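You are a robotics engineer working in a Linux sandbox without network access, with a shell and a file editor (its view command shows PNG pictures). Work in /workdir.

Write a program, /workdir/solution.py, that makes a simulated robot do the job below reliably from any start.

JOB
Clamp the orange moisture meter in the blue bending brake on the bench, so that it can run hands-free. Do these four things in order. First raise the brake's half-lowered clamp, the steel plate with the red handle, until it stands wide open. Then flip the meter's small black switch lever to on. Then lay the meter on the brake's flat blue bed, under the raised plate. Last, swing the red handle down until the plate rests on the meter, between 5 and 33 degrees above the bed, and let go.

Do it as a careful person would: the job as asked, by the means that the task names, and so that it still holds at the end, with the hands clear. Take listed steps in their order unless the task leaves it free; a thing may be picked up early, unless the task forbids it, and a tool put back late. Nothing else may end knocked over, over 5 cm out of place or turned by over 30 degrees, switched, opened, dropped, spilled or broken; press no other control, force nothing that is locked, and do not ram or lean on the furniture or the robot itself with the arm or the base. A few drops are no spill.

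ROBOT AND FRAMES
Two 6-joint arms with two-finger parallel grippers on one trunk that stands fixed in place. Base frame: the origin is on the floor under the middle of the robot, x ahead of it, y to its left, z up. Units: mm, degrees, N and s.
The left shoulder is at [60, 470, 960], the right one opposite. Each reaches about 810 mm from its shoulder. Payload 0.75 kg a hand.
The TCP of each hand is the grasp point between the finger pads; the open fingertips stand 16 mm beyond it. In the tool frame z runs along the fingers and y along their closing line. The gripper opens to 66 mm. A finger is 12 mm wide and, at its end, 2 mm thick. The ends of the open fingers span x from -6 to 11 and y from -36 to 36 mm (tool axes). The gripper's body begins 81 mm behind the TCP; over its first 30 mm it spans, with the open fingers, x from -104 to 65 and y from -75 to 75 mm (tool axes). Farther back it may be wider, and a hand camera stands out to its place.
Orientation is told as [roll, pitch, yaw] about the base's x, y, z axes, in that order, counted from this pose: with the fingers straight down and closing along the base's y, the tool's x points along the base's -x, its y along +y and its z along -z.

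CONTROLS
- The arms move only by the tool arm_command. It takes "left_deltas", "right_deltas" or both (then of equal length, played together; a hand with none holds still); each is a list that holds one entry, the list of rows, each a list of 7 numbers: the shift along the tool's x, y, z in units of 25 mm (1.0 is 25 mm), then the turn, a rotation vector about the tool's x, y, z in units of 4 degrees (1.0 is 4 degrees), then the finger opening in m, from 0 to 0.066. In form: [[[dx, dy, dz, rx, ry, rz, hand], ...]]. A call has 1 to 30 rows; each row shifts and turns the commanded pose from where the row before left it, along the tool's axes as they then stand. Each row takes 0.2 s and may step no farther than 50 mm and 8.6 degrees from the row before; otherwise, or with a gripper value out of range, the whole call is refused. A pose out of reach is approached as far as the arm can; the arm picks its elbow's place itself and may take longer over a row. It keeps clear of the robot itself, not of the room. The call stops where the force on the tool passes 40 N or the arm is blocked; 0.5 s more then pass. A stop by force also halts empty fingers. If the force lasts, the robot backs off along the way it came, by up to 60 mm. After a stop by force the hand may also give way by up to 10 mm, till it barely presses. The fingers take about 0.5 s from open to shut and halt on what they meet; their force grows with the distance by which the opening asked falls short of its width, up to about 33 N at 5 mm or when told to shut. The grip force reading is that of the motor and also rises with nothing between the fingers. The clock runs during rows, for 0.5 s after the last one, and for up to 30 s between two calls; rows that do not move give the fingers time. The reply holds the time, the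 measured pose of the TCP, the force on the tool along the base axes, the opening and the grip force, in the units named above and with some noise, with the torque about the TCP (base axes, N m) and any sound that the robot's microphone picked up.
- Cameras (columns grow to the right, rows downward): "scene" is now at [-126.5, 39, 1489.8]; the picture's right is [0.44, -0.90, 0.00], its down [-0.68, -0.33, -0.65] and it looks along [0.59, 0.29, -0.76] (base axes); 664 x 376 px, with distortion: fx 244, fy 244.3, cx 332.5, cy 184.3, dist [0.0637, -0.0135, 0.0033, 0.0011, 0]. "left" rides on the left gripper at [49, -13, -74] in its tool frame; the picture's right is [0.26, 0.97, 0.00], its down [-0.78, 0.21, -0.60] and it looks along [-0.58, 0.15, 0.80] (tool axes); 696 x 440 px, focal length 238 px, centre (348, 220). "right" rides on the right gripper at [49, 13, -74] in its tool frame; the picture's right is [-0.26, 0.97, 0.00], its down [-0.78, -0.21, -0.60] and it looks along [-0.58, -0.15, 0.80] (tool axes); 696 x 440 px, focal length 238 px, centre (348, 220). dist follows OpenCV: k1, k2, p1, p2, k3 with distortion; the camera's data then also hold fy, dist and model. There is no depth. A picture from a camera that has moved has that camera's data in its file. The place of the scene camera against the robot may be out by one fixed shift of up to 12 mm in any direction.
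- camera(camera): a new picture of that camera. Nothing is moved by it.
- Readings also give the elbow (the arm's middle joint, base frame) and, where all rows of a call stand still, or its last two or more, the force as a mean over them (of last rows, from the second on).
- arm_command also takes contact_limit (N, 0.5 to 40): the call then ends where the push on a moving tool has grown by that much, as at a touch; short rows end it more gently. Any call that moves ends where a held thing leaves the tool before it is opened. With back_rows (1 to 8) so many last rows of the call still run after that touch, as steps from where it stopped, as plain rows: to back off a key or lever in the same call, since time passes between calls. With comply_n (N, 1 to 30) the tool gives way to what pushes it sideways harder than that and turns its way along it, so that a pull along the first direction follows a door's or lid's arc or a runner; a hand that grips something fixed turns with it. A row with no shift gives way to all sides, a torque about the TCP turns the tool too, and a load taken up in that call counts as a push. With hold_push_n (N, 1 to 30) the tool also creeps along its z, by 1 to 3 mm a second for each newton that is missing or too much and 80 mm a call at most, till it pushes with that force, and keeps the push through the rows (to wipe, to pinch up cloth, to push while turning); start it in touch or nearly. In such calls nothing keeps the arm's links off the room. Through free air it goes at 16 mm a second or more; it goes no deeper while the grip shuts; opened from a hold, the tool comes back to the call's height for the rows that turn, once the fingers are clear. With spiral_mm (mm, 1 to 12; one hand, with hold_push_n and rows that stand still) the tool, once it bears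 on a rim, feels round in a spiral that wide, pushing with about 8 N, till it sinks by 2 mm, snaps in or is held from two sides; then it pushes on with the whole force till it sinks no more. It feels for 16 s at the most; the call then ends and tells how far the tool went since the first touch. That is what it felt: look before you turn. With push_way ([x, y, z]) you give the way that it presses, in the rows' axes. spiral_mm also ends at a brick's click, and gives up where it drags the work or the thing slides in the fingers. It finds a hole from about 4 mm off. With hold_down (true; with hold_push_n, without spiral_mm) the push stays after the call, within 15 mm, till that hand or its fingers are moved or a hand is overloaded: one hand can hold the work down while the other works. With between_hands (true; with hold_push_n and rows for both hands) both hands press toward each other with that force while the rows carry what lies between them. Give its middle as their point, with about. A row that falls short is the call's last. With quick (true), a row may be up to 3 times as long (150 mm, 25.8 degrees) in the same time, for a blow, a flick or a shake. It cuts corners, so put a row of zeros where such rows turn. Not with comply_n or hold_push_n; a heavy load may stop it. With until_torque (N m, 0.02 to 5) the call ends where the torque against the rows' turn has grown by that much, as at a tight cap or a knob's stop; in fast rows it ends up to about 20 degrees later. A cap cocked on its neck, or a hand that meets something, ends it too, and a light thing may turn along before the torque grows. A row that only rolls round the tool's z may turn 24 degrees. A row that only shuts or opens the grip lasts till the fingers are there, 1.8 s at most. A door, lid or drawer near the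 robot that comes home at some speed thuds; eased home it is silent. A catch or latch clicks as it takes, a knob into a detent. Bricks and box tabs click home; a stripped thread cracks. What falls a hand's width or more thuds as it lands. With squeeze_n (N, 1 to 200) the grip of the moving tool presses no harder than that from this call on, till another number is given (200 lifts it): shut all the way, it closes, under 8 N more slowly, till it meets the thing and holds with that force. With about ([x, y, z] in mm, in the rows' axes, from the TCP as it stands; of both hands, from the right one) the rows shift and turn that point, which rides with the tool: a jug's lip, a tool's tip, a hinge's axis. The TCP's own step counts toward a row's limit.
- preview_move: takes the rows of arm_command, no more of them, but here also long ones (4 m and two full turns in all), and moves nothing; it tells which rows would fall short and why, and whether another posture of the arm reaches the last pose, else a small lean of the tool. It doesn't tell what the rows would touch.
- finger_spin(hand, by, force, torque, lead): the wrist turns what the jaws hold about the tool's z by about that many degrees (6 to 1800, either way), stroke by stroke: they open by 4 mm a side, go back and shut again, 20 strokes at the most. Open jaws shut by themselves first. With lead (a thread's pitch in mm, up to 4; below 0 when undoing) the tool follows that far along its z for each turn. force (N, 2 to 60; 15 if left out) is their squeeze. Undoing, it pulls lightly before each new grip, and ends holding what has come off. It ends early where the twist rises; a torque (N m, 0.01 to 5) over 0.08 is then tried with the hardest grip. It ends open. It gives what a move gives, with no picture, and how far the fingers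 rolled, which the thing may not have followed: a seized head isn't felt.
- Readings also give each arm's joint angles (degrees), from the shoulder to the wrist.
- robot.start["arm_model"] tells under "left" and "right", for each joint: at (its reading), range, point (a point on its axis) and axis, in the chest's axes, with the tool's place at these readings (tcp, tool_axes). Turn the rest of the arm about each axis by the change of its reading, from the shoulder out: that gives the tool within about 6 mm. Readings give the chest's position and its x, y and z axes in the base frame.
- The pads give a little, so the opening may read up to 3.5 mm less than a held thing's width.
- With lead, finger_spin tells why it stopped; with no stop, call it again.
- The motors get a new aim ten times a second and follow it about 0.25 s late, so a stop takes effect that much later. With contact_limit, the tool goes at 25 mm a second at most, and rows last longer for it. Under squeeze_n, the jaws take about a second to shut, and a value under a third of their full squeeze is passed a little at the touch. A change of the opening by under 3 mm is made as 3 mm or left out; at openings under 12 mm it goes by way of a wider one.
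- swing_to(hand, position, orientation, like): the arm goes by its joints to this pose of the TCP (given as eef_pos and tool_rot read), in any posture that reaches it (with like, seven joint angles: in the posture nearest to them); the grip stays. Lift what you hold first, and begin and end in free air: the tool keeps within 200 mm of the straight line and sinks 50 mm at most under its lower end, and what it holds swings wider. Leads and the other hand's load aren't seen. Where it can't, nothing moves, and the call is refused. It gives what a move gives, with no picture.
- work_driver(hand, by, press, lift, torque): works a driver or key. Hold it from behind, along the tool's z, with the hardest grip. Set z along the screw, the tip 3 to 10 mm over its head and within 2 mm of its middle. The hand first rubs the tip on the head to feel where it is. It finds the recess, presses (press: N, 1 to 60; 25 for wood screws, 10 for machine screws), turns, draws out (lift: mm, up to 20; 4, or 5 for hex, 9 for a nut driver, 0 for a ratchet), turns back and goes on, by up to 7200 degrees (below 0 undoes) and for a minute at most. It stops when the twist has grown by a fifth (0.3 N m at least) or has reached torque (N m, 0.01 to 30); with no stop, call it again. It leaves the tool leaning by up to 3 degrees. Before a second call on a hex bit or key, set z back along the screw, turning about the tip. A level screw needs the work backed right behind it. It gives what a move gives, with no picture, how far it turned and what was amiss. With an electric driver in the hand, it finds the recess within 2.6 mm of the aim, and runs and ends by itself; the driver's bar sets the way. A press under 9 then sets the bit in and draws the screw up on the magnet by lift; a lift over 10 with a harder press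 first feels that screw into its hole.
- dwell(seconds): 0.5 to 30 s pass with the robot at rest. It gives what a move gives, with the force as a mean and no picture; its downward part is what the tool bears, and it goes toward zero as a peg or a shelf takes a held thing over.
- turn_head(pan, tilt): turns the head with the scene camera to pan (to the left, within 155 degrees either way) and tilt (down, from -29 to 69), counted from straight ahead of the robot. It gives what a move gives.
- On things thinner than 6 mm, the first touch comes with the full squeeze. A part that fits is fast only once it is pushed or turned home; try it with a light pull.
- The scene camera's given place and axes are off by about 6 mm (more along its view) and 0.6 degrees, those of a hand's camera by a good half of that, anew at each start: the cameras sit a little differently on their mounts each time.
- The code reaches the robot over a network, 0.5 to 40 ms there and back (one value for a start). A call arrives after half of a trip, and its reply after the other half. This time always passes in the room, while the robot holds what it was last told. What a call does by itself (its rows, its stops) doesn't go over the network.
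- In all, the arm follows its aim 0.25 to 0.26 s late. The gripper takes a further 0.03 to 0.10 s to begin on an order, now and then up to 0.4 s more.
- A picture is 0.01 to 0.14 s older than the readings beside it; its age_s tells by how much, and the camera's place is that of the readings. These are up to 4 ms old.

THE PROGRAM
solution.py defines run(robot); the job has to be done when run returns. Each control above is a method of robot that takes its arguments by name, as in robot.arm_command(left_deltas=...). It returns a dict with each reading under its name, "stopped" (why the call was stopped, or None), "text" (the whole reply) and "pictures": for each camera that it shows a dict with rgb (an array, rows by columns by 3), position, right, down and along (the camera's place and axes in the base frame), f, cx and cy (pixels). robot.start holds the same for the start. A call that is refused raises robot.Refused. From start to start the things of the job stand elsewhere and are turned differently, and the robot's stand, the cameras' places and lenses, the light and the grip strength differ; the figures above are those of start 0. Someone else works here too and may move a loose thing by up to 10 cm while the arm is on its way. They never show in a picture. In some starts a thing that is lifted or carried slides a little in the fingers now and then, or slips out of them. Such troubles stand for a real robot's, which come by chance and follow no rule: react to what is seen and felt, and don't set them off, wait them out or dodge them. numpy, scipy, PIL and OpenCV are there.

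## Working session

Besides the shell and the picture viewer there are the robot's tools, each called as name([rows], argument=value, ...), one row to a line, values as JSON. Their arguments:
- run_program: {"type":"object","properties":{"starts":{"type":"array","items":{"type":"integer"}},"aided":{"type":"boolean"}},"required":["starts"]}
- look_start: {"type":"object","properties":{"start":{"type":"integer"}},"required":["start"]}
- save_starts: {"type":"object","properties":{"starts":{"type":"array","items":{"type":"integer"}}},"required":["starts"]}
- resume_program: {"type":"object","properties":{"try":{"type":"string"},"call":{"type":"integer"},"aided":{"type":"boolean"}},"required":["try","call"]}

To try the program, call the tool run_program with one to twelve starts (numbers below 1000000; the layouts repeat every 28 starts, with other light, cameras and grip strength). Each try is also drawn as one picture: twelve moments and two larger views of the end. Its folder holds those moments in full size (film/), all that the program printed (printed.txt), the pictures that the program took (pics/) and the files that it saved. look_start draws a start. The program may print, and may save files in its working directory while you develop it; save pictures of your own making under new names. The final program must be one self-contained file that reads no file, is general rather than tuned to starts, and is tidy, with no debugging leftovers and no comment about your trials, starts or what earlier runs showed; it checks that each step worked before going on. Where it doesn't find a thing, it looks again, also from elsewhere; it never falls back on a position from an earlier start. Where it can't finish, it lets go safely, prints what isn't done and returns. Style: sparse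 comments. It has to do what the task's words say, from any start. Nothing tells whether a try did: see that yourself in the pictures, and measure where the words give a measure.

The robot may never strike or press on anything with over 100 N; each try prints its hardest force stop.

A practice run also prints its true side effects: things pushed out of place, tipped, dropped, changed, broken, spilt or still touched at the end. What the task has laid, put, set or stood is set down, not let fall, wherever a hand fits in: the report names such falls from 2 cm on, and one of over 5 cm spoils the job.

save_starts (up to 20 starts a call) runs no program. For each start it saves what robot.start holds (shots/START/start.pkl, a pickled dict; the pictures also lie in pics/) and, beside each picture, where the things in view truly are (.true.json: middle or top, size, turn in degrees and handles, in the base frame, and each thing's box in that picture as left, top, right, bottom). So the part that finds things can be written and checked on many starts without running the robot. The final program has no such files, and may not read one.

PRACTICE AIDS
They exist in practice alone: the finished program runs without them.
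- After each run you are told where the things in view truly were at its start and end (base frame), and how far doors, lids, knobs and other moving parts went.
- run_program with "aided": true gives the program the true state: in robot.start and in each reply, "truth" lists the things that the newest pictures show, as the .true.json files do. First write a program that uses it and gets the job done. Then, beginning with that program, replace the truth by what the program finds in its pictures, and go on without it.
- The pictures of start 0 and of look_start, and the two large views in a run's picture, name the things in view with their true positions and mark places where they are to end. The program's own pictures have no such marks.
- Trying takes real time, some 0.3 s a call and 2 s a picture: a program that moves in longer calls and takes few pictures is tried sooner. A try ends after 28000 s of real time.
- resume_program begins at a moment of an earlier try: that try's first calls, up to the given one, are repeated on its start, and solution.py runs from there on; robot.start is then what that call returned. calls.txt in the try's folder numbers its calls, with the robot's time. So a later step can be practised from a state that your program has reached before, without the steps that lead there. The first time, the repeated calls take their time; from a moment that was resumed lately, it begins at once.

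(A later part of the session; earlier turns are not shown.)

```bash
cd /workdir && wc -l src/*.py && cat src/a_geo.py src/b_kin.py src/c_arm.py
```

```text
  158 src/a_geo.py
   72 src/b_kin.py
  182 src/c_arm.py
  183 src/d_see.py
  128 src/e_find.py
  181 src/f_sight.py
  218 src/g_plan.py
  378 src/h_job.py
 1500 total
"""Clamp the moisture meter in the bending brake.

Lengths are in mm and angles in degrees; a pose is a 4x4 matrix in the base frame.
The brake's frame lies on the bench top under the middle of the clamp's hinge: x along the
hinge, y toward the wall. The meter's frame lies under the middle of its case: y toward the pins.
"""
import collections
import itertools

import cv2
import numpy as np
from scipy.sparse.csgraph import dijkstra
from scipy.spatial.transform import Rotation

SIDES = ("left", "right")
DOWN = np.diag([-1.0, 1.0, -1.0])
UP = np.array([0.0, 0.0, 1.0])
OPEN = 66.0

BENCH_Z = 860.0
BENCH_CORNER = (-270.7, -296.0)
BED_Z = 100.0
GAUGE_PINS = np.array([(-50.0, -60.0, 104.0), (50.0, -60.0, 104.0)])
HINGE_Z = 121.0
CLAMP_OPEN = 85.0
BAR = np.array([0.0, -85.0, 59.0])
BAR_HALF, BAR_RADIUS = 94.5, 7.5
DISPLAY_Z = 28.8


class Trouble(Exception):
    """A step can't be done or didn't work."""


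# ---------------------------------------------------------------- geometry

def unit(v):
    v = np.asarray(v, float)
    return v / np.linalg.norm(v, axis=-1, keepdims=True)


def wrap(angle):
    return (angle + 180.0) % 360.0 - 180.0


def pose(position=(0, 0, 0), axes=np.eye(3)):
    position, axes = np.asarray(position, float), np.asarray(axes, float)
    T = np.zeros(np.broadcast_shapes(position.shape[:-1], axes.shape[:-2]) + (4, 4))
    T[..., :3, :3], T[..., :3, 3], T[..., 3, 3] = axes, position, 1.0
    return T


def turn(axis, angle):
    """Rotation matrices about axis 0, 1 or 2."""
    angle = np.radians(np.asarray(angle, float))
    i, j = (axis + 1) % 3, (axis + 2) % 3
    R = np.zeros(angle.shape + (3, 3))
    R[..., axis, axis] = 1.0
    R[..., i, i] = R[..., j, j] = np.cos(angle)
    R[..., j, i] = np.sin(angle)
    R[..., i, j] = -np.sin(angle)
    return R


def from_vector(v):
    return Rotation.from_rotvec(v, degrees=True).as_matrix()


def to_vector(R):
    return Rotation.from_matrix(R).as_rotvec(degrees=True)


def inverse(T):
    return np.linalg.inv(T)


def apply(T, points):
    return np.asarray(points, float) @ np.swapaxes(T[..., :3, :3], -1, -2) + (
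        T[..., None, :3, 3] if T.ndim > 2 else T[:3, 3])


def shifted(T, by):
    return pose(by) @ T


def yaw_of(T):
    return float(np.degrees(np.arctan2(T[1, 0], T[0, 0])))


def flat_pose(x, y, z, yaw):
    return pose([x, y, z], turn(2, yaw))


def gap(A, B):
    """Distance and angle between two poses."""
    return np.linalg.norm(A[:3, 3] - B[:3, 3]), np.linalg.norm(to_vector(A[:3, :3].T @ B[:3, :3]))


def line(A, B, step=8.0):
    """Poses along the straight way from A to B, both included."""
    distance, angle = gap(A, B)
    t = np.linspace(0, 1, int(max(distance, 3 * angle) / step) + 2)[:, None]
    axes = A[:3, :3] @ from_vector(t * to_vector(A[:3, :3].T @ B[:3, :3]))
    return pose(A[:3, 3] + t * (B[:3, 3] - A[:3, 3]), axes)


def clamp_frame(angle):
    return pose([0, 0, HINGE_Z], turn(0, -np.asarray(angle, float)))


class Boxes:
    """A set of boxes, each given by a pose and its x, y and z spans in that pose."""

    def __init__(self, items):
        self.items = list(items)
        spans = np.array([s for _, s in self.items], float).reshape(-1, 3, 2)
        self.frames = np.array([T for T, _ in self.items]) @ pose(spans.mean(2))
        self.half = np.diff(spans)[..., 0] / 2

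    def __add__(self, other):
        return Boxes(self.items + other.items)

    def moved(self, T):
        return Boxes((T @ F, spans) for F, spans in self.items)

    def distance(self, points):
        flat = points.reshape(-1, 3).astype(np.float32)
        best = np.full(len(flat), np.inf, np.float32)
        for F, half in zip(inverse(self.frames).astype(np.float32), self.half.astype(np.float32)):
            d = np.abs(F[:3, :3] @ flat.T + F[:3, 3:]) - half[:, None]
            best = np.minimum(best, np.sqrt((np.maximum(d, 0) ** 2).sum(0)) + np.minimum(d.max(0), 0))
        return best.reshape(points.shape[:-1])

    def hides(self, eye, points):
        hidden = np.zeros(len(points), bool)
        for F, half in zip(inverse(self.frames), self.half - 0.4):
            start = apply(F, eye)
            way = apply(F, points) - start + 1e-9
            a, b = (-half - start) / way, (half - start) / way
            enter, leave = np.minimum(a, b).max(1), np.maximum(a, b).min(1)
            hidden |= (enter < leave) & (enter < 1) & (leave > 0)
        return hidden


def boxes(spans, T=np.eye(4)):
    return Boxes((T, s) for s in spans)


BRAKE_BODY = boxes([(-130, 130, -133, 13, 4, 100), (-130, 130, -197, -137.5, 89, 100),
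                    (-130, -111.5, -14, 14, 100, 133), (111.5, 130, -14, 14, 100, 133),
                    (-155, -135, -147, -115.5, 4, 84), (135, 155, -147, -115.5, 4, 84),
                    (-169.3, 169.3, -154, 50, 0, 4)])
CLAMP_PLATE = boxes([(-105, 105, -130, -73, -18, -7), (-103, -85, -94, 0, -7, 7.5), (85, 103, -94, 0, -7, 7.5)])
CLAMP_HANDLE = boxes([(-102, 102, -92.5, -77.5, 51.5, 66.5), (-102, -87, -92.5, -77.5, 7, 52), (87, 102, -92.5, -77.5, 7, 52)])
SURROUNDINGS = boxes([(-272, 1200, -297, 545, -200, 0), (-245, -202, 84, 176, 0, 640), (-252, 1200, 123, 140, 0, 700),
                      (-165, 1200, -20, 125, 408, 570), (135, 190, -295, -110, 90, 140), (-120, 1200, 140, 545, 0, 600)])
ROBOT_STAND = boxes([(-400, 160, -620, 620, 700, 890), (-400, -80, -200, 200, 890, 1700)])
METER_SOLID = boxes([(-28, 28, -65, 65, 0, 28), (-8, 8, -43, -12, 28, 57)])


# ---------------------------------------------------------------- arm model

HAND_SPHERES = 25
FINGERTIPS = [0, 1, 2, 6, 7, 8]


def hand_spheres(side, opening):
    """Centres and radii, in the tool frame, of spheres that cover the hand."""
    mirror = 1 if side == "right" else -1
    finger = [(-1, 1, 12, 4.5), (6, 1, 12, 4.5), (1, 3, 0, 8), (-1, 7, -17, 14), (-4, 13, -40, 21), (-5, 14, -62, 25)]
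    balls = [(x, way * (opening / 2 + y), z, r) for way in (-1, 1) for x, y, z, r in finger]
    balls += [(x, y, -96, 26) for x in (-20, 10) for y in (-50, -17, 17, 50)]
    balls += [(52, 13 * mirror, -80, 20), (-78, 0, -119, 40), (-42, 0, -128, 27), (0, 0, -135, 40), (0, 0, -168, 40)]
    balls = np.array(balls, float)
    return balls[:, :3], balls[:, 3]


class Kinematics:
    """One arm: base turn, shoulder, elbow and a spherical wrist that is kept bent one way."""

    def __init__(self, start, side):
        model = start["arm_model"][side]
        points = np.array(model["point"]) + start["chest position"]
        upper = points[3] - points[1]
        self.side = side
        self.mirror = np.sign(model["axis"][0][2])
        self.shoulder = points[1]
        self.upper = np.linalg.norm(upper)
        self.fore = np.linalg.norm(points[5] - points[3])
        self.hand = np.linalg.norm(np.array(model["tcp"]) - model["point"][5])
        self.crank = np.degrees(np.arctan2((upper @ turn(2, self.mirror * model["at"][0]))[0], upper[2])) - model["at"][1]
        self.low, self.high = (np.delete(model["range"], 2, 0) + [6, -6]).T
        self.low[2], self.low[4] = 20.0, 14.0

    def links(self, q):
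        """Elbow, wrist and tool pose at joint angles q (..., 6)."""
        q = np.moveaxis(np.asarray(q, float), -1, 0)
        base = turn(2, self.mirror * q[0])
        elbow = self.shoulder + self.upper * (base @ turn(1, q[1] + self.crank))[..., 2]
        fore = base @ turn(1, q[1] + q[2])
        wrist = elbow + self.fore * fore[..., 2]
        axes = fore @ turn(2, self.mirror * q[3]) @ turn(1, q[4]) @ turn(2, self.mirror * q[5])
        return elbow, wrist, pose(wrist + self.hand * axes[..., 2], axes)

    def tool(self, q):
        return self.links(q)[2]

    def solve(self, T):
        """Joint angles for tool poses T, and the least room they leave to a joint limit."""
        w = T[..., :3, 3] - self.hand * T[..., :3, 2] - self.shoulder
        reach = np.linalg.norm(w, axis=-1)
        heading = np.degrees(np.arctan2(w[..., 1], w[..., 0]))
        bend = np.arccos(np.clip((reach ** 2 - self.upper ** 2 - self.fore ** 2) / (2 * self.upper * self.fore), -1, 1))
        lean = np.degrees(np.arccos(w[..., 2] / reach)
                          - np.arctan2(self.fore * np.sin(bend), self.upper + self.fore * np.cos(bend)))
        bend = np.degrees(bend)
        W = np.swapaxes(turn(2, heading) @ turn(1, lean + bend), -1, -2) @ T[..., :3, :3]
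        wrist = np.degrees([np.arctan2(W[..., 1, 2], W[..., 0, 2]), np.arccos(np.clip(W[..., 2, 2], -1, 1)),
                            np.arctan2(W[..., 2, 1], -W[..., 2, 0])])
        q = np.stack([self.mirror * heading, lean - self.crank, bend + self.crank,
                      self.mirror * wrist[0], wrist[1], self.mirror * wrist[2]], -1)
        return q, np.minimum(q - self.low, self.high - q).min(-1)

    def spheres(self, q, opening):
        elbow, wrist, T = self.links(q)
        centres, radii = hand_spheres(self.side, opening)
        links = [wrist + t * (elbow - wrist) for t in np.linspace(0, 1, 8)]
        links += [elbow + t * (self.shoulder - elbow) for t in (0.2, 0.4, 0.6)]
        return (np.concatenate([apply(T, centres), np.stack(links, -2)], -2),
                np.r_[radii, 45, 45, 45, 38, 38, 42, 55, 62, 55, 40, 40])


# ---------------------------------------------------------------- motion

MM_PER_DEGREE = np.array([9.0, 10.0, 8.0, 3.5, 4.0, 2.0])
# Where each joint comes to rest against its aim, after turning backward and forward.
JOINT_LAG = np.array([[0.3, 1.8, 0.4, 0.2, 0.6, 0.25], [-0.2, 0.1, -0.6, -0.2, 0.1, -0.2]])
LAG_SHARED = np.array([0.0, 0.0, 0.0, 0.8, 0.8, 0.5])


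def route(start, goal, scale, limits, clearance, margin):
    """Shortest path through a random road map that keeps its distance. scale turns states into mm."""
    ends = clearance(np.array([start, goal]))
    rng = np.random.default_rng(0)

    def leg(a, b):
        return np.linspace(a, b, int(np.linalg.norm((b - a) * scale) / 10) + 2)

    def free(states, margin):
        away = np.linalg.norm((states[:, None] - [start, goal]) * scale, axis=2)
        return clearance(states) >= np.minimum(margin, (ends - 3 + 0.12 * away).min(1))

    if free(leg(start, goal), margin).all():
        return leg(start, goal)
    size = 40 + 0.1 * np.linalg.norm((goal - start) * scale)
    for count, spread, margin in ((200, size, margin), (400, 1.7 * size, margin), (700, 2.4 * size, 0.6 * margin)):
        nodes = start + rng.random((count, 1)) * (goal - start) + rng.normal(size=(count, len(scale))) * spread / scale
        nodes = np.clip(nodes, *limits)
        nodes = np.vstack([start, goal, nodes[free(nodes, margin + 2)]])
        cost = np.linalg.norm((nodes[:, None] - nodes) * scale, axis=2) ** 1.2
        checked = set()
        for _ in range(200):
            before = dijkstra(cost, indices=1, return_predecessors=True)[1]
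            if before[0] < 0:
                break
            chain = [0]
            while chain[-1] != 1:
                chain.append(before[chain[-1]])
            legs = list(zip(chain, chain[1:]))
            for a, b in legs:
                if (a, b) not in checked:
                    if not free(leg(nodes[a], nodes[b]), margin).all():
                        cost[a, b] = cost[b, a] = 0
                        break
                    checked.add((a, b))
            else:
                return np.vstack([leg(nodes[a], nodes[b]) for a, b in legs])
    return None


class Arm:
    """Moves one arm along joint paths, making up for the friction and sag of its joints."""

    def __init__(self, rig, side):
        self.rig, self.side = rig, side
        self.kin = Kinematics(rig.state, side)
        self.aim = self.q
        self.lag = JOINT_LAG.copy()
        self.forward = np.ones(6, bool)
        self.grip = OPEN
        self.shift, self.twist = np.zeros(3), np.eye(3)

    def reading(self, name):
        return self.rig.state[f"{self.side}_{name}"]

    @property
    def q(self):
        return np.delete(self.reading("joint angles"), 2)

    @property
    def read_pose(self):
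        axes = Rotation.from_euler("xyz", self.reading("tool_rot"), degrees=True).as_matrix() @ DOWN
        return pose(self.reading("eef_pos"), axes)

    @property
    def pose(self):
        """The tool's pose as corrected by the last look through its camera."""
        T = self.read_pose
        return pose(T[:3, 3] + self.shift, self.twist @ T[:3, :3])

    def solve(self, T):
        return self.kin.solve(pose(T[..., :3, 3] - self.shift, self.twist.T @ T[..., :3, :3]))

    def spheres(self, q, opening):
        centres, radii = self.kin.spheres(q, opening)
        tcp = self.kin.tool(q)[..., None, :3, 3]
        centres[..., :HAND_SPHERES, :] = tcp + (centres[..., :HAND_SPHERES, :] - tcp) @ self.twist.T
        return centres + self.shift, radii

    def send(self, aims, rest=0):
        """Command these joint angles, a row each; tells why the arm stopped short, if it did."""
        poses = self.kin.tool(np.vstack([self.aim, *aims]))
        rows = []
        for step in inverse(poses[:-1]) @ poses[1:]:
            distance, angle = gap(np.eye(4), step)
            parts = line(np.eye(4), step, 24.0) if distance > 48 or angle > 8.2 else [np.eye(4), step]
            for a, b in zip(parts, parts[1:]):
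                d = inverse(a) @ b
                rows.append([*d[:3, 3] / 25, *to_vector(d[:3, :3]) / 4])
        rows = [[*map(float, row), self.grip / 1000] for row in rows + [[0] * 6] * rest]
        for i in range(0, len(rows), 30):
            reply = self.rig.call("arm_command", **{f"{self.side}_deltas": [rows[i:i + 30]]})
            stop = reply["stopped"] or next((key for key in reply if "out of reach" in key), None)
            if stop:
                self.aim = self.q
                return stop
        self.aim = np.vstack([self.aim, *aims])[-1]
        return None

    def follow(self, path, pace, free=True, start=None):
        """Run along a joint path by `pace` mm a row. Only a run through free air teaches the lag."""
        path = np.vstack([self.q if start is None else start, path])
        run = np.r_[0, np.cumsum(np.linalg.norm(np.diff(path, axis=0) * MM_PER_DEGREE, axis=1))]
        stations = np.linspace(0, run[-1], int(run[-1] / pace) + 2)
        path = np.stack([np.interp(stations, run, joint) for joint in path.T], 1)
        aims, extreme = [], path[0]
        for q in path[1:]:
            moves = (np.abs(q - extreme) * MM_PER_DEGREE > 0.7) | ((q > extreme) == self.forward)
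            self.forward = np.where(moves, q > extreme, self.forward)
            extreme = np.where(moves, q, extreme)
            aims.append(q - np.where(self.forward, self.lag[1], self.lag[0]))
        stop = self.send(aims, rest=int(free))
        if free and not stop:
            miss = self.q - path[-1]
            self.lag += miss * np.where([~self.forward, self.forward], 1.0, LAG_SHARED)
            self.lag = np.clip(self.lag, JOINT_LAG - 2.5, JOINT_LAG + 2.5)
            self.lag[0] = np.maximum(self.lag[0], self.lag[1])
        return stop

    def trace(self, poses, pace, free=True, start=None):
        """Run along tool poses."""
        path, room = self.solve(poses)
        if room.min() < -5.5 or np.abs(np.diff(np.vstack([self.q, path]), axis=0)).max() > 40:
            raise Trouble(f"the {self.side} arm can't reach")
        return self.follow(path, pace, free, None if start is None else self.solve(start)[0])

    def straight(self, goal, pace=14.0, within=np.inf):
        """Move the tool straight through free air, and trim till it is `within` so many mm of the goal.

        At long reach the joints' friction alone can set off the force stop, so it goes on while it gains ground.
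        """
        trims = 0
        for _ in range(14):
            before = gap(self.pose, goal)[0]
            stop = self.trace(line(self.pose, goal)[1:], pace)
            trims += not stop
            if gap(self.pose, goal)[0] > before - 2 if stop else trims > 2 or max(gap(self.pose, goal)) < within:
                break
        return stop

    def press(self, goal, pace):
        """Move the tool straight toward a pose where it may meet something."""
        return self.trace(line(self.pose, goal)[1:], pace, free=False)

    def relax(self, share=1.0):
        """Take the push out of the joints."""
        self.send([self.aim + share * (self.q - self.lag.mean(0) - self.aim)])

        self.grip = opening
        self.send([], rest=5)
        return self.reading("opening")


class Rig:
    """The robot with its latest readings."""

    def __init__(self, robot):
        self.robot, self.state, self.heard = robot, dict(robot.start), ""
        self.arms = {side: Arm(self, side) for side in SIDES}

    def call(self, name, **arguments):
        try:
            reply = getattr(self.robot, name)(**arguments)
        except self.robot.Refused as refusal:
            raise Trouble(f"{name} was refused ({refusal})") from refusal
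        self.state.update(reply)
        self.heard += str(reply.get("heard", ""))
        return reply

    def picture(self, camera):
        return self.call("camera", camera=camera)["pictures"][camera]
```

```bash
cd /workdir && cat src/g_plan.py
```

```text
# ---------------------------------------------------------------- planning

def grasp_pose(along, tilt, facing):
    """A grasp across the meter's case. The hand leans back from the end that its camera faces."""
    return pose([0, along, 21.0 - 0.04 * abs(tilt)], turn(2, 90 - 90 * facing) @ turn(0, tilt) @ turn(2, 270) @ DOWN)


def push_pose(tilt, heading):
    """A hand with the tip of its shut fingers at the origin, leaning back from +y."""
    return pose(axes=turn(2, heading) @ turn(0, tilt) @ turn(2, 270) @ DOWN) @ pose([-3.6, 0, -16])


def handle_pose(angle):
    """The grasp of the handle's near leg in the brake's frame. It pivots a little to stay off the bed and wall."""
    nod = -10 + 30 * (np.asarray(angle, float) - 15) / 70
    axes = turn(2, 22) @ turn(1, -nod) @ np.array([[0, 0, 1], [0, -1, 0], [1, 0, 0.0]])
    return clamp_frame(angle) @ pose([-BAR_HALF, BAR[1], 32], axes) @ pose([0, 0, 5])


def backed(T, by):
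    return T @ pose([0, 0, -by])


CARRIES = [(along, tilt, facing) for facing in (1, -1) for tilt in (-15, 0, 10, 20, 30, 38, 44, 50, 55, 60)
           for along in (-36, -22, -10, 2, 14)]
CARRY_POSES = np.array([grasp_pose(along * facing, tilt, facing) for along, tilt, facing in CARRIES])
CARRY_COSTS = np.array([0.12 * abs(along + 7 * np.sin(np.radians(tilt))) + 2 * (tilt < 0) for along, tilt, _ in CARRIES])
HOLD_POSES = np.array([grasp_pose(along, tilt, -1) for along in (22, 36) for tilt in range(0, 51, 10)])
PUSH_POSES = np.array([push_pose(tilt, heading) for tilt in (20, 30, 40, 50) for heading in range(-60, 61, 20)])
PUSH_COSTS = 3 * (1 - PUSH_POSES[:, 0, 1] ** 2)
STROKE = pose([(0, -58, 47), (0, -20, 47)])
METER_SPHERES = (np.array([(x, y, 14) for x in (-14, 14) for y in np.linspace(-51, 51, 6)] + [(0, 70, 14), (0, -28, 45)], float),
                 np.array([14.5] * 13 + [18.0]))
VIEW_BACK = 75.0
AMPLE, LEAST, DETOUR = 18.0, 3.0, 3.5
LIFT_BENCH, LIFT_BED = 16.0, 30.0
Stops = collections.namedtuple("Stops", "poses ease roll")


def spacing(a, b):
    """The least gap between two sets of spheres, each given as centres (..., n, 3) and radii."""
    distance = np.linalg.norm(a[0][..., :, None, :] - b[0][..., None, :, :], axis=-1)
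    return (distance - a[1][:, None] - b[1]).min((-1, -2))


def on_bench(local):
    """How far points of the brake's frame lie inside the bench's near edges."""
    return np.minimum(local[..., 0] - BENCH_CORNER[0], local[..., 1] - BENCH_CORNER[1])


class Planner:
    """Chooses grasps and places by their ease: the least room, in mm, that they leave to things and joint limits."""

    def __init__(self, rig, sight):
        self.arms, self.sight = list(rig.arms.values()), sight
        self.spots = self.beds = self.lay_worth = self.flip_worth = None

    def furniture(self, bench=True):
        things = BRAKE_BODY + Boxes(SURROUNDINGS.items[not bench:]) + (CLAMP_PLATE + CLAMP_HANDLE).moved(clamp_frame(self.sight.angle))
        return things.moved(self.sight.brake) + ROBOT_STAND

    def other(self, arm):
        return self.arms[1 - self.arms.index(arm)]

    def clearance(self, arm, q, things, opening=OPEN, tips=0.0):
        centres, radii = arm.spheres(q, opening)
        room = things.distance(centres) - radii
        room[..., FINGERTIPS] += tips
        return room.min(-1)

    def ease(self, arm, tools, opening=OPEN):
        q, room = arm.solve(tools)
        ease = np.minimum(1.5 * room, AMPLE)
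        near = ease > 0
        if near.any():
            ease[near] = np.minimum(ease[near], self.clearance(arm, q[near], self.furniture(), opening, AMPLE - 2))
        return ease - 0.15 * np.maximum(48 - q[..., 2], 0)

    def reach_ease(self, arm, meters, tools):
        """For each meter pose and each tool pose on it, with the way in."""
        tools = meters[:, None] @ tools
        return np.minimum(self.ease(arm, tools), self.ease(arm, backed(tools, VIEW_BACK)) + 3)

    def stops(self, meters):
        """Places of the meter with the ease of each arm's grasps there, and the wrist's roll in them."""
        ease = np.hstack([self.reach_ease(arm, meters, CARRY_POSES) - CARRY_COSTS for arm in self.arms])
        roll = np.hstack([arm.solve(meters[:, None] @ CARRY_POSES)[0][..., 5] for arm in self.arms])
        return Stops(meters, ease, roll)

    @staticmethod
    def links(start, goal):
        """Ease of carrying the meter, by start, goal and grasp."""
        turns = np.abs(wrap(np.subtract.outer(*([yaw_of(T) for T in stops.poses] for stops in (start, goal)))))
        unwound = (np.abs(start.roll[:, None] - goal.roll) < 160) & (turns < 140)[..., None]
        return np.where(unwound, np.minimum(start.ease[:, None], goal.ease), -np.inf)

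    def flips(self, meters):
        """Ease by meter pose, holding arm, its grasp and the other hand's pose."""
        table = []
        for holder in self.arms:
            pusher = self.other(holder)
            holds, pushes = meters[:, None] @ HOLD_POSES, meters[:, None] @ STROKE[1] @ PUSH_POSES
            push = np.minimum(self.reach_ease(pusher, meters, STROKE[0] @ PUSH_POSES), self.ease(pusher, pushes, 0.0))
            ease = np.minimum(self.reach_ease(holder, meters, HOLD_POSES)[:, :, None], push[:, None] - PUSH_COSTS)
            m, h, p = np.nonzero(ease > 0)
            (a, ra), (b, rb) = (arm.spheres(arm.solve(T)[0], OPEN) for arm, T in ((holder, holds), (pusher, pushes)))
            apart = spacing((a[m, h, 12:], ra[12:]), (b[m, p, 12:], rb[12:]))
            ease[m, h, p] = np.minimum(ease[m, h, p], 0.5 * apart)
            table.append(ease)
        dragged = apply(inverse(self.sight.brake) @ meters, METER_SPHERES[0] + [0, 20, 0])
        ahead = (BRAKE_BODY.distance(dragged) - METER_SPHERES[1]).min(1) + 10
        return np.minimum(np.stack(table, 1), np.where(self.sight.on_bed(meters), 0, ahead)[:, None, None, None])

    def prepare(self):
        """Rate spots on the bench by how well the job goes on from them."""
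        brake = self.sight.brake
        x, y, yaw = np.mgrid[-230:-139:15, -245:-119:20, -180:180:15].reshape(3, -1)
        spots = pose(np.c_[x, y, 0 * x], turn(2, yaw))
        body = apply(spots, METER_SPHERES[0])
        inside = on_bench(body).min(1) - 14
        fit = (inside > 0) & ((BRAKE_BODY.distance(body) - METER_SPHERES[1]).min(1) > 18)
        self.spots = self.stops(brake @ spots[fit])
        self.spots.ease[:] -= 0.12 * np.maximum(25 - inside[fit], 0)[:, None]

        x, y, yaw = np.mgrid[-60:21:10, -146:-137:8, -60:61:5].reshape(3, -1)
        beds = pose(np.c_[x, y, np.full(len(x), BED_Z)], turn(2, yaw))
        fit = (METER_SOLID.distance(apply(inverse(beds), GAUGE_PINS)).min(1) > 15) & (np.abs(yaw) >= 20)
        self.beds = self.stops(brake @ beds[fit])
        lifted = self.stops(shifted(self.beds.poses, UP * LIFT_BED))
        self.beds.ease[:] = np.minimum(self.beds.ease, lifted.ease) - 0.05 * np.abs(x[fit])[:, None]

        moves = self.links(self.spots, self.spots).max(2)

        def spread(worth):
            for _ in range(3):
                worth = np.maximum(worth, np.minimum(moves, worth).max(1) - DETOUR)
            return worth

        self.lay_worth = spread(self.links(self.spots, self.beds).max((1, 2)))
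        self.flip_worth = spread(np.minimum(self.flips(self.spots.poses).max((1, 2, 3)), self.lay_worth + DETOUR))

    def options(self, switched):
        """What to do next with the meter, best first: flip its lever, or carry it to a spot or the bed."""
        if self.spots is None:
            self.prepare()
        meter = self.sight.meter
        now, found = self.stops(meter[None]), []
        goals = [(self.spots, self.lay_worth if switched else self.flip_worth, DETOUR)]
        if switched:
            goals.append((self.beds, np.full(len(self.beds.poses), np.inf), 0.0))
        else:
            ease = self.flips(meter[None])[0]
            for k in np.argsort(-ease, axis=None)[:3]:
                side, hold, push = np.unravel_index(k, ease.shape)
                found.append((ease.flat[k], ease.flat[k], ("flip", self.arms[side], HOLD_POSES[hold], PUSH_POSES[push])))
        for goal, onward, cost in goals:
            distance, angle = np.array([gap(meter, place) for place in goal.poses]).T
            ease = self.links(now, goal)[0]
            worth = np.minimum(ease, onward[:, None]) + 0.05 * (now.ease + goal.ease - 2 * AMPLE)
            worth -= (cost + 0.003 * distance + 0.006 * angle)[:, None]
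            worth[(distance < 12) & (angle < 10)] = -np.inf
            for k in np.argsort(-worth.max(0))[:6]:
                i, (side, grasp) = worth[:, k].argmax(), divmod(k, len(CARRY_POSES))
                found.append((worth[i, k], ease[i, k], ("carry", self.arms[side], CARRY_POSES[grasp], goal.poses[i])))
        return [option for _, ease, option in sorted(found, key=lambda item: -item[0]) if ease > LEAST]

    def lookouts(self):
        """Tool poses from which a hand's camera overlooks the bench beside and before the brake."""
        for x, y in ((-210, -240), (-90, -250), (-220, -100)):
            tools = self.sight.brake @ pose([x, y, 150]) @ PUSH_POSES
            ease = np.array([self.ease(arm, tools) for arm in self.arms]) + 3 * PUSH_POSES[:, 2, 2] ** 2
            side, best = np.unravel_index(ease.argmax(), ease.shape)
            if ease[side, best] > 10:
                yield self.arms[side], tools[best]

    def arm_route(self, arm, goal):
        things = self.furniture()
        if self.sight.meter is not None:
            things += METER_SOLID.moved(self.sight.meter)
        other = self.other(arm)
        beside = other.spheres(other.q, other.reading("opening"))

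        def clearance(q):
            return np.minimum(self.clearance(arm, q, things, arm.grip), spacing(arm.spheres(q, arm.grip), beside))

        path = route(arm.q, goal, MM_PER_DEGREE, (arm.kin.low, arm.kin.high), clearance, 30.0)
        if path is None:
            raise Trouble(f"no free way for the {arm.side} arm")
        return path

    def lifted(self, meter):
        """A level pose that clears the bench or the bed."""
        height = self.sight.brake[2, 3] + (BED_Z + LIFT_BED if self.sight.on_bed(meter) else LIFT_BENCH)
        return flat_pose(*meter[:2, 3], max(meter[2, 3], height), yaw_of(meter))

    def meter_route(self, arm, grasp, goal):
        """Level poses of the held meter, kept low and over the bench, to just above a goal; or None."""
        brake, things = self.sight.brake, self.furniture()
        raised = self.furniture(bench=False) + boxes([(-136, 136, -203, 0, 85, BED_Z + 12)], brake)
        a, b = (np.r_[T[:3, 3], yaw_of(T)] for T in map(self.lifted, (self.sight.meter, goal)))
        b[3] = a[3] + wrap(b[3] - a[3])

        def poses(states):
            return pose(states[:, :3], turn(2, states[:, 3]))

        def clearance(states):
            T = poses(states)
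            q, room = arm.solve(T @ grasp)
            body = (raised.distance(apply(T, METER_SPHERES[0])) - METER_SPHERES[1]).min(1)
            edge = on_bench(apply(inverse(brake), states[:, :3])) - 15
            return np.min([3 * room + 8, self.clearance(arm, q, things, OPEN, AMPLE), body, edge], 0)

        low, high = np.minimum(a, b), np.maximum(a, b)
        limits = low - [150, 150, 0, 45], high + [150, 150, 0, 45]
        path = route(a, b, np.array([1, 1, 1, 2.0]), limits, clearance, 15.0)
        return None if path is None else poses(path)
```

```bash
cd /workdir && cat src/h_job.py
```

```text
# ---------------------------------------------------------------- the job

PARKED = np.array([25.0, -45.0, 110.0, 0.0, 100.0, 0.0])
HANDLE_GAP = 44.0
WIDE_OPEN = CLAMP_OPEN - 4
HEAD_VIEWS = ((15, 45), (-10, 45), (40, 45), (15, 25), (-35, 30), (60, 30))


def hover(tool):
    """The pose before a grasp, with the fingertips just above the case."""
    return shifted(backed(tool, 26), UP * 26 * (1 + tool[2, 2]))


class Job:
    def __init__(self, robot):
        self.rig = Rig(robot)
        self.arms = list(self.rig.arms.values())
        self.sight = Sight(self.rig)
        self.plan = Planner(self.rig, self.sight)
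        self.holder = self.grasp = self.held = None
        self.raised = False
        for arm in self.arms:
            self.sight.calibrate(arm, robot.start["pictures"][arm.side])

    # ---- getting about and finding things

    def travel(self, arm, goal):
        """Go through free air to a tool pose or to joint angles."""
        for _ in range(6):
            q = arm.solve(goal)[0] if goal.ndim == 2 else goal
            if not arm.follow(self.plan.arm_route(arm, q), 36.0):
                return
        raise Trouble(f"the {arm.side} arm is held up on its way")

    def park(self, *busy):
        for arm in self.arms:
            if arm not in busy and np.abs(arm.q - PARKED).max() > 8:
                self.travel(arm, PARKED)

    @staticmethod
    def withdraw(arm):
        arm.straight(backed(arm.pose, 55))
        arm.set_grip(OPEN)

    def free_hands(self):
        """Let go of everything, the meter only where it lies, and take the arms out of the way."""
        for arm in self.arms:
            if arm.grip < OPEN and arm is not self.holder:
                self.withdraw(arm)
        self.park(self.holder)
        if self.held is not None:
            self.set_down(self.sight.beneath(self.sight.meter))
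        elif self.holder:
            self.let_go()
        self.park()

    def find_brake(self):
        if self.sight.find_brake(self.sight.scene_view()):
            return
        for pan, tilt in HEAD_VIEWS:
            self.rig.call("turn_head", pan=pan, tilt=tilt)
            if self.sight.find_brake(self.sight.scene_view()):
                return
        raise Trouble("the brake is not to be seen")

    def find_meter(self):
        sight = self.sight
        if sight.survey().meter_clear:
            return
        self.park()
        if sight.survey().meter_clear:
            return
        for arm, tool in self.plan.lookouts():
            self.park(arm)
            self.travel(arm, tool)
            if sight.look(arm).meter_clear:
                return
        raise Trouble("the meter is not to be seen")

    # ---- the clamp

    def handle(self, angle):
        return self.sight.brake @ handle_pose(angle)

    def take_handle(self):
        sight = self.sight
        arm = max(self.arms, key=lambda arm: arm.solve(self.handle(np.linspace(10, 90, 9)))[1].min())
        self.park(arm)
        self.travel(arm, backed(self.handle(sight.angle), 90))
        for back in (45, 28):
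            fit = sight.look_at_clamp(arm, 2)
            if not fit.clamp_clear:
                raise Trouble("the hand's camera doesn't show the clamp")
            if fit.meter_gone and sight.on_bed(sight.meter) and sight.angle > WIDE_OPEN:
                raise Trouble("the meter is no longer on the bed")
            arm.straight(backed(self.handle(sight.angle), back), within=3)
        arm.set_grip(HANDLE_GAP)
        arm.straight(self.handle(sight.angle), pace=10, within=3.5)
        return arm

    def turn_clamp(self, arm, stop):
        """Turn the clamp by its handle till it meets what stops it near this angle; tells where it then stands."""
        def turned():
            _, y, z = apply(inverse(self.sight.brake @ clamp_frame(0)), arm.pose[:3, 3])
            return np.degrees(np.arctan2(z, -y))

        aim = angle = self.sight.angle
        offset, way, jams = angle - turned(), np.sign(stop - angle), 0
        while jams < 2 and way * (aim - angle) < 24 and way * (angle - stop) < 7:
            target = aim + way * max(way * (stop - aim), 2.5)
            halted = arm.trace(self.handle(np.linspace(aim, target, 30)), 8, False, self.handle(aim))
            gain = way * (turned() + offset - angle)
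            angle += way * gain
            aim = angle if halted else target
            if way * (angle - stop) > -2 and (halted or gain < 1.1):
                break
            jams += bool(halted) and gain < 1.5
        return np.clip(angle - 2 * way, 0, CLAMP_OPEN)

    def swing(self, stop):
        """Take the handle, turn the clamp to a stop and let go. Gives what the hand's and the scene camera then show."""
        arm = self.take_handle()
        try:
            if 8 < arm.set_grip(0) < 19:
                self.sight.angle = self.turn_clamp(arm, stop)
        finally:
            arm.relax(0.8)
            arm.set_grip(HANDLE_GAP)
        self.withdraw(arm)
        near = self.sight.look_at_clamp(arm, 5)
        self.park()
        far = self.sight.survey()
        if not near.clamp_clear and not far.clamp_clear:
            raise Trouble("the clamp is not to be seen")
        return near, far

    def raise_clamp(self):
        for _ in range(4):
            if self.sight.angle > WIDE_OPEN:
                break
            self.swing(CLAMP_OPEN)
        self.raised = self.sight.angle > WIDE_OPEN - 4
        if not self.raised:
            raise Trouble("the clamp doesn't stand wide open")

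    def resting_angle(self):
        """The angle at which the plate meets the meter's case."""
        top = np.stack(np.meshgrid(np.linspace(-22, 22, 9), np.linspace(-59, 59, 25), [28.0]), -1).reshape(-1, 3)
        angles = np.arange(40, 0, -0.25)
        points = apply(inverse(self.sight.brake @ clamp_frame(angles)) @ self.sight.meter, top)
        return angles[np.argmax(CLAMP_PLATE.distance(points).min(1) < 1.5)]

    def lower_clamp(self):
        resting = self.resting_angle()
        for _ in range(3):
            fits = self.swing(resting)
            if any(fit.meter_gone for fit in fits) or self.sight.angle < resting - 4:
                raise Trouble("the meter is not under the plate")
            if self.sight.angle < resting + 3:
                return
        raise Trouble("the plate doesn't come down on the meter")

    # ---- the meter

    def confirm(self, arm, expected):
        """Look at the meter and make sure that it lies about where it was planned for."""
        fit = self.sight.look(arm)
        distance, angle = gap(self.sight.meter, expected)
        if not fit.meter_clear or distance > 14 or angle > 9:
            raise Trouble("the meter isn't where it was")

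    def straddle(self, arm, grasp):
        """Bring the open fingers down on both sides of the case; tells whether they got there."""
        sight, expected = self.sight, self.sight.meter

        def aside():
            return abs((inverse(sight.meter) @ arm.pose)[0, 3])

        self.travel(arm, backed(expected @ grasp, VIEW_BACK))
        self.confirm(arm, expected)
        for allowed in np.linspace(2.2, 3.6, 6):
            arm.straight(backed(hover(sight.meter @ grasp), 20))
            arm.straight(hover(sight.meter @ grasp), within=2)
            self.confirm(arm, expected)
            goal = sight.meter @ grasp
            if aside() > allowed:
                arm.straight(hover(goal), within=2)
            if aside() > allowed:
                continue
            arm.press(goal, 7)
            short = gap(arm.pose, goal)[0]
            if short > 3.5 and (short < 10 or aside() < 2.5):
                arm.straight(goal, pace=7, within=3)
            if gap(arm.pose, goal)[0] < 7:
                return True
        arm.straight(backed(goal, VIEW_BACK))
        return False

    def take(self, arm, grasp):
        self.park(arm)
        if not self.straddle(arm, grasp):
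            raise Trouble("the fingers don't get down round the meter")
        self.holder, self.grasp = arm, grasp
        if not 49 < arm.set_grip(0) < 60:
            raise Trouble("the meter isn't in the fingers")
        self.held = inverse(arm.pose) @ self.sight.meter
        self.held[1, 3] = 0.0
        self.watch()

    def watch(self):
        """Find how the meter sits in the hand."""
        arm = self.holder
        if arm.reading("opening") < 45:
            self.held = None
            raise Trouble("the meter slipped out of the fingers")
        if self.sight.look(arm, self.held).meter_clear:
            self.held = inverse(arm.pose) @ self.sight.meter
        self.sight.meter = arm.pose @ self.held

    def let_go(self):
        arm = self.holder
        arm.relax()
        arm.set_grip(OPEN)
        tool, self.holder, self.held = arm.pose, None, None
        self.sight.meter = self.sight.beneath(self.sight.meter)
        arm.straight(hover(tool), pace=10)
        arm.straight(backed(tool, VIEW_BACK))

    def bearing(self):
        """The hand's pose on a level meter, and by how much the meter hangs down from that level."""
        level = pose(inverse(self.held)[:3, 3], self.grasp[:3, :3])
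        return level, -apply(level @ self.held, [(x, y, 0) for x in (-22, 22) for y in (-58, 58)])[:, 2].min()

    def convey(self, goal, path=None):
        """Bring the held meter to just above a goal, in stages with a look after each."""
        arm = self.holder
        for _ in range(30):
            if path is None:
                path = self.plan.meter_route(arm, self.grasp, goal)
                if path is None:
                    raise Trouble("there is no free way for the meter")
            level, droop = self.bearing()
            stage, path = shifted(path[:7] @ level, UP * droop), path[7:]
            halted = arm.trace(np.concatenate([line(arm.pose, stage[0])[1:-1], stage]), 11)
            self.watch()
            distance = gap(arm.pose, stage[-1])[0]
            if not len(path) and distance < 14:
                return
            if halted or distance > 10:
                path = None
        raise Trouble("the meter doesn't get to its place")

    def set_down(self, goal):
        arm = self.holder
        arm.straight(shifted(goal @ self.bearing()[0], 6 * UP), pace=7, within=3)
        self.watch()
        depth = 2.0
        for _ in range(4):
            halted = arm.press(shifted(goal @ self.bearing()[0], -depth * UP), 5)
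            self.watch()
            height = self.sight.meter[2, 3] - goal[2, 3]
            if height < 3:
                break
            depth += 0 if halted else height
        self.let_go()

    def carry(self, arm, grasp, goal):
        origin, path = self.sight.meter, self.plan.meter_route(arm, grasp, goal)
        if path is None:
            return False
        self.take(arm, grasp)
        try:
            self.convey(goal, path if gap(self.sight.meter, origin)[0] < 6 else None)
        except Trouble as trouble:
            if self.held is None:
                raise
            print(f"Putting the meter back: {trouble}.")
            goal = origin
            self.convey(goal)
        self.set_down(goal)
        if not self.sight.look(arm).meter_clear:
            raise Trouble("the meter doesn't lie where it was put")
        return True

    def stroke(self, arm, push):
        """Push the lever over with the shut fingers, harder and harder till it clicks."""
        start, aim = self.sight.meter @ STROKE @ push
        step = 4 * self.sight.meter[:3, 1]
        arm.set_grip(0)
        arm.straight(start, pace=10, within=2)
        self.rig.heard = ""
        halted = arm.press(aim, 5)
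        for _ in range(12):
            if halted or "click" in self.rig.heard:
                break
            halted = arm.trace(shifted(aim, step)[None], 5, False, aim)
            aim = shifted(aim, step)
        arm.straight(start)
        self.withdraw(arm)

    def flip(self, holder, grasp, push):
        """One hand holds the meter on the bench while the other pushes its lever."""
        sight, pusher = self.sight, self.plan.other(holder)
        self.take(holder, grasp)
        if not sight.lit:
            holder.press(shifted(holder.pose, -4 * UP), 14)
            expected = sight.meter = sight.lay_flat(sight.meter)
            self.travel(pusher, backed(expected @ STROKE[0] @ push, VIEW_BACK))
            self.confirm(pusher, expected)
            pusher.straight(backed(sight.meter @ STROKE[0] @ push, 25), within=2.5)
            self.confirm(pusher, expected)
            self.stroke(pusher, push)
            self.park(holder)
            self.watch()
        self.let_go()
        if not sight.look(holder).meter_clear:
            raise Trouble("the meter doesn't lie where it was held")
        return True

    def laid(self):
        """Whether the meter lies on the bed with its case under the plate and its lever clear of it."""
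        if self.sight.meter is None:
            return False
        local = inverse(self.sight.brake) @ self.sight.meter
        lever = np.linalg.norm((apply(local, [(-8, -11, 58), (8, -11, 58)]) - [0, 0, HINGE_Z])[:, 1:], axis=1).min()
        return (self.sight.on_bed(self.sight.meter) and abs(local[0, 3]) < 72 and -160 < local[1, 3] < -120
                and abs(yaw_of(local)) < 75 and lever > 135 and 11 < self.resting_angle() < 28)

    def work_meter(self):
        """Switch the meter on and lay it on the bed, moving it on the bench where the arms need that."""
        for _ in range(8):
            if self.sight.lit and self.laid():
                return
            if not any(getattr(self, action)(*arguments) for action, *arguments in self.plan.options(self.sight.lit)):
                raise Trouble("the meter lies out of reach")
        raise Trouble("the meter isn't switched on and laid on the bed")

    # ---- the whole

    def do(self):
        self.find_brake()
        self.sight.survey()
        troubles = collections.Counter()
        while True:
            try:
                if troubles:
                    self.free_hands()
                self.raise_clamp()
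                self.find_meter()
                self.work_meter()
                return self.lower_clamp()
            except Trouble as trouble:
                troubles[str(trouble)] += 1
                if troubles[str(trouble)] > 5 or sum(troubles.values()) > 14:
                    raise
                print(f"Trying again: {trouble}.")

    def give_up(self, trouble):
        if self.sight.brake is not None:
            try:
                self.free_hands()
            except Trouble as further:
                print(f"The hands are not clear: {further}.")
        steps = {"raising the clamp": self.raised, "switching the meter on": self.sight.lit,
                 "laying the meter on the bed": self.laid(), "lowering the plate onto the meter": False}
        print(f"Stopped because {trouble}. Not done: {', '.join(step for step, done in steps.items() if not done)}.")


def run(robot):
    job = Job(robot)
    try:
        job.do()
    except Trouble as trouble:
        job.give_up(trouble)
    else:
        print(f"Done: the meter is on, and the plate rests on it at {job.sight.angle:.0f} degrees.")
```

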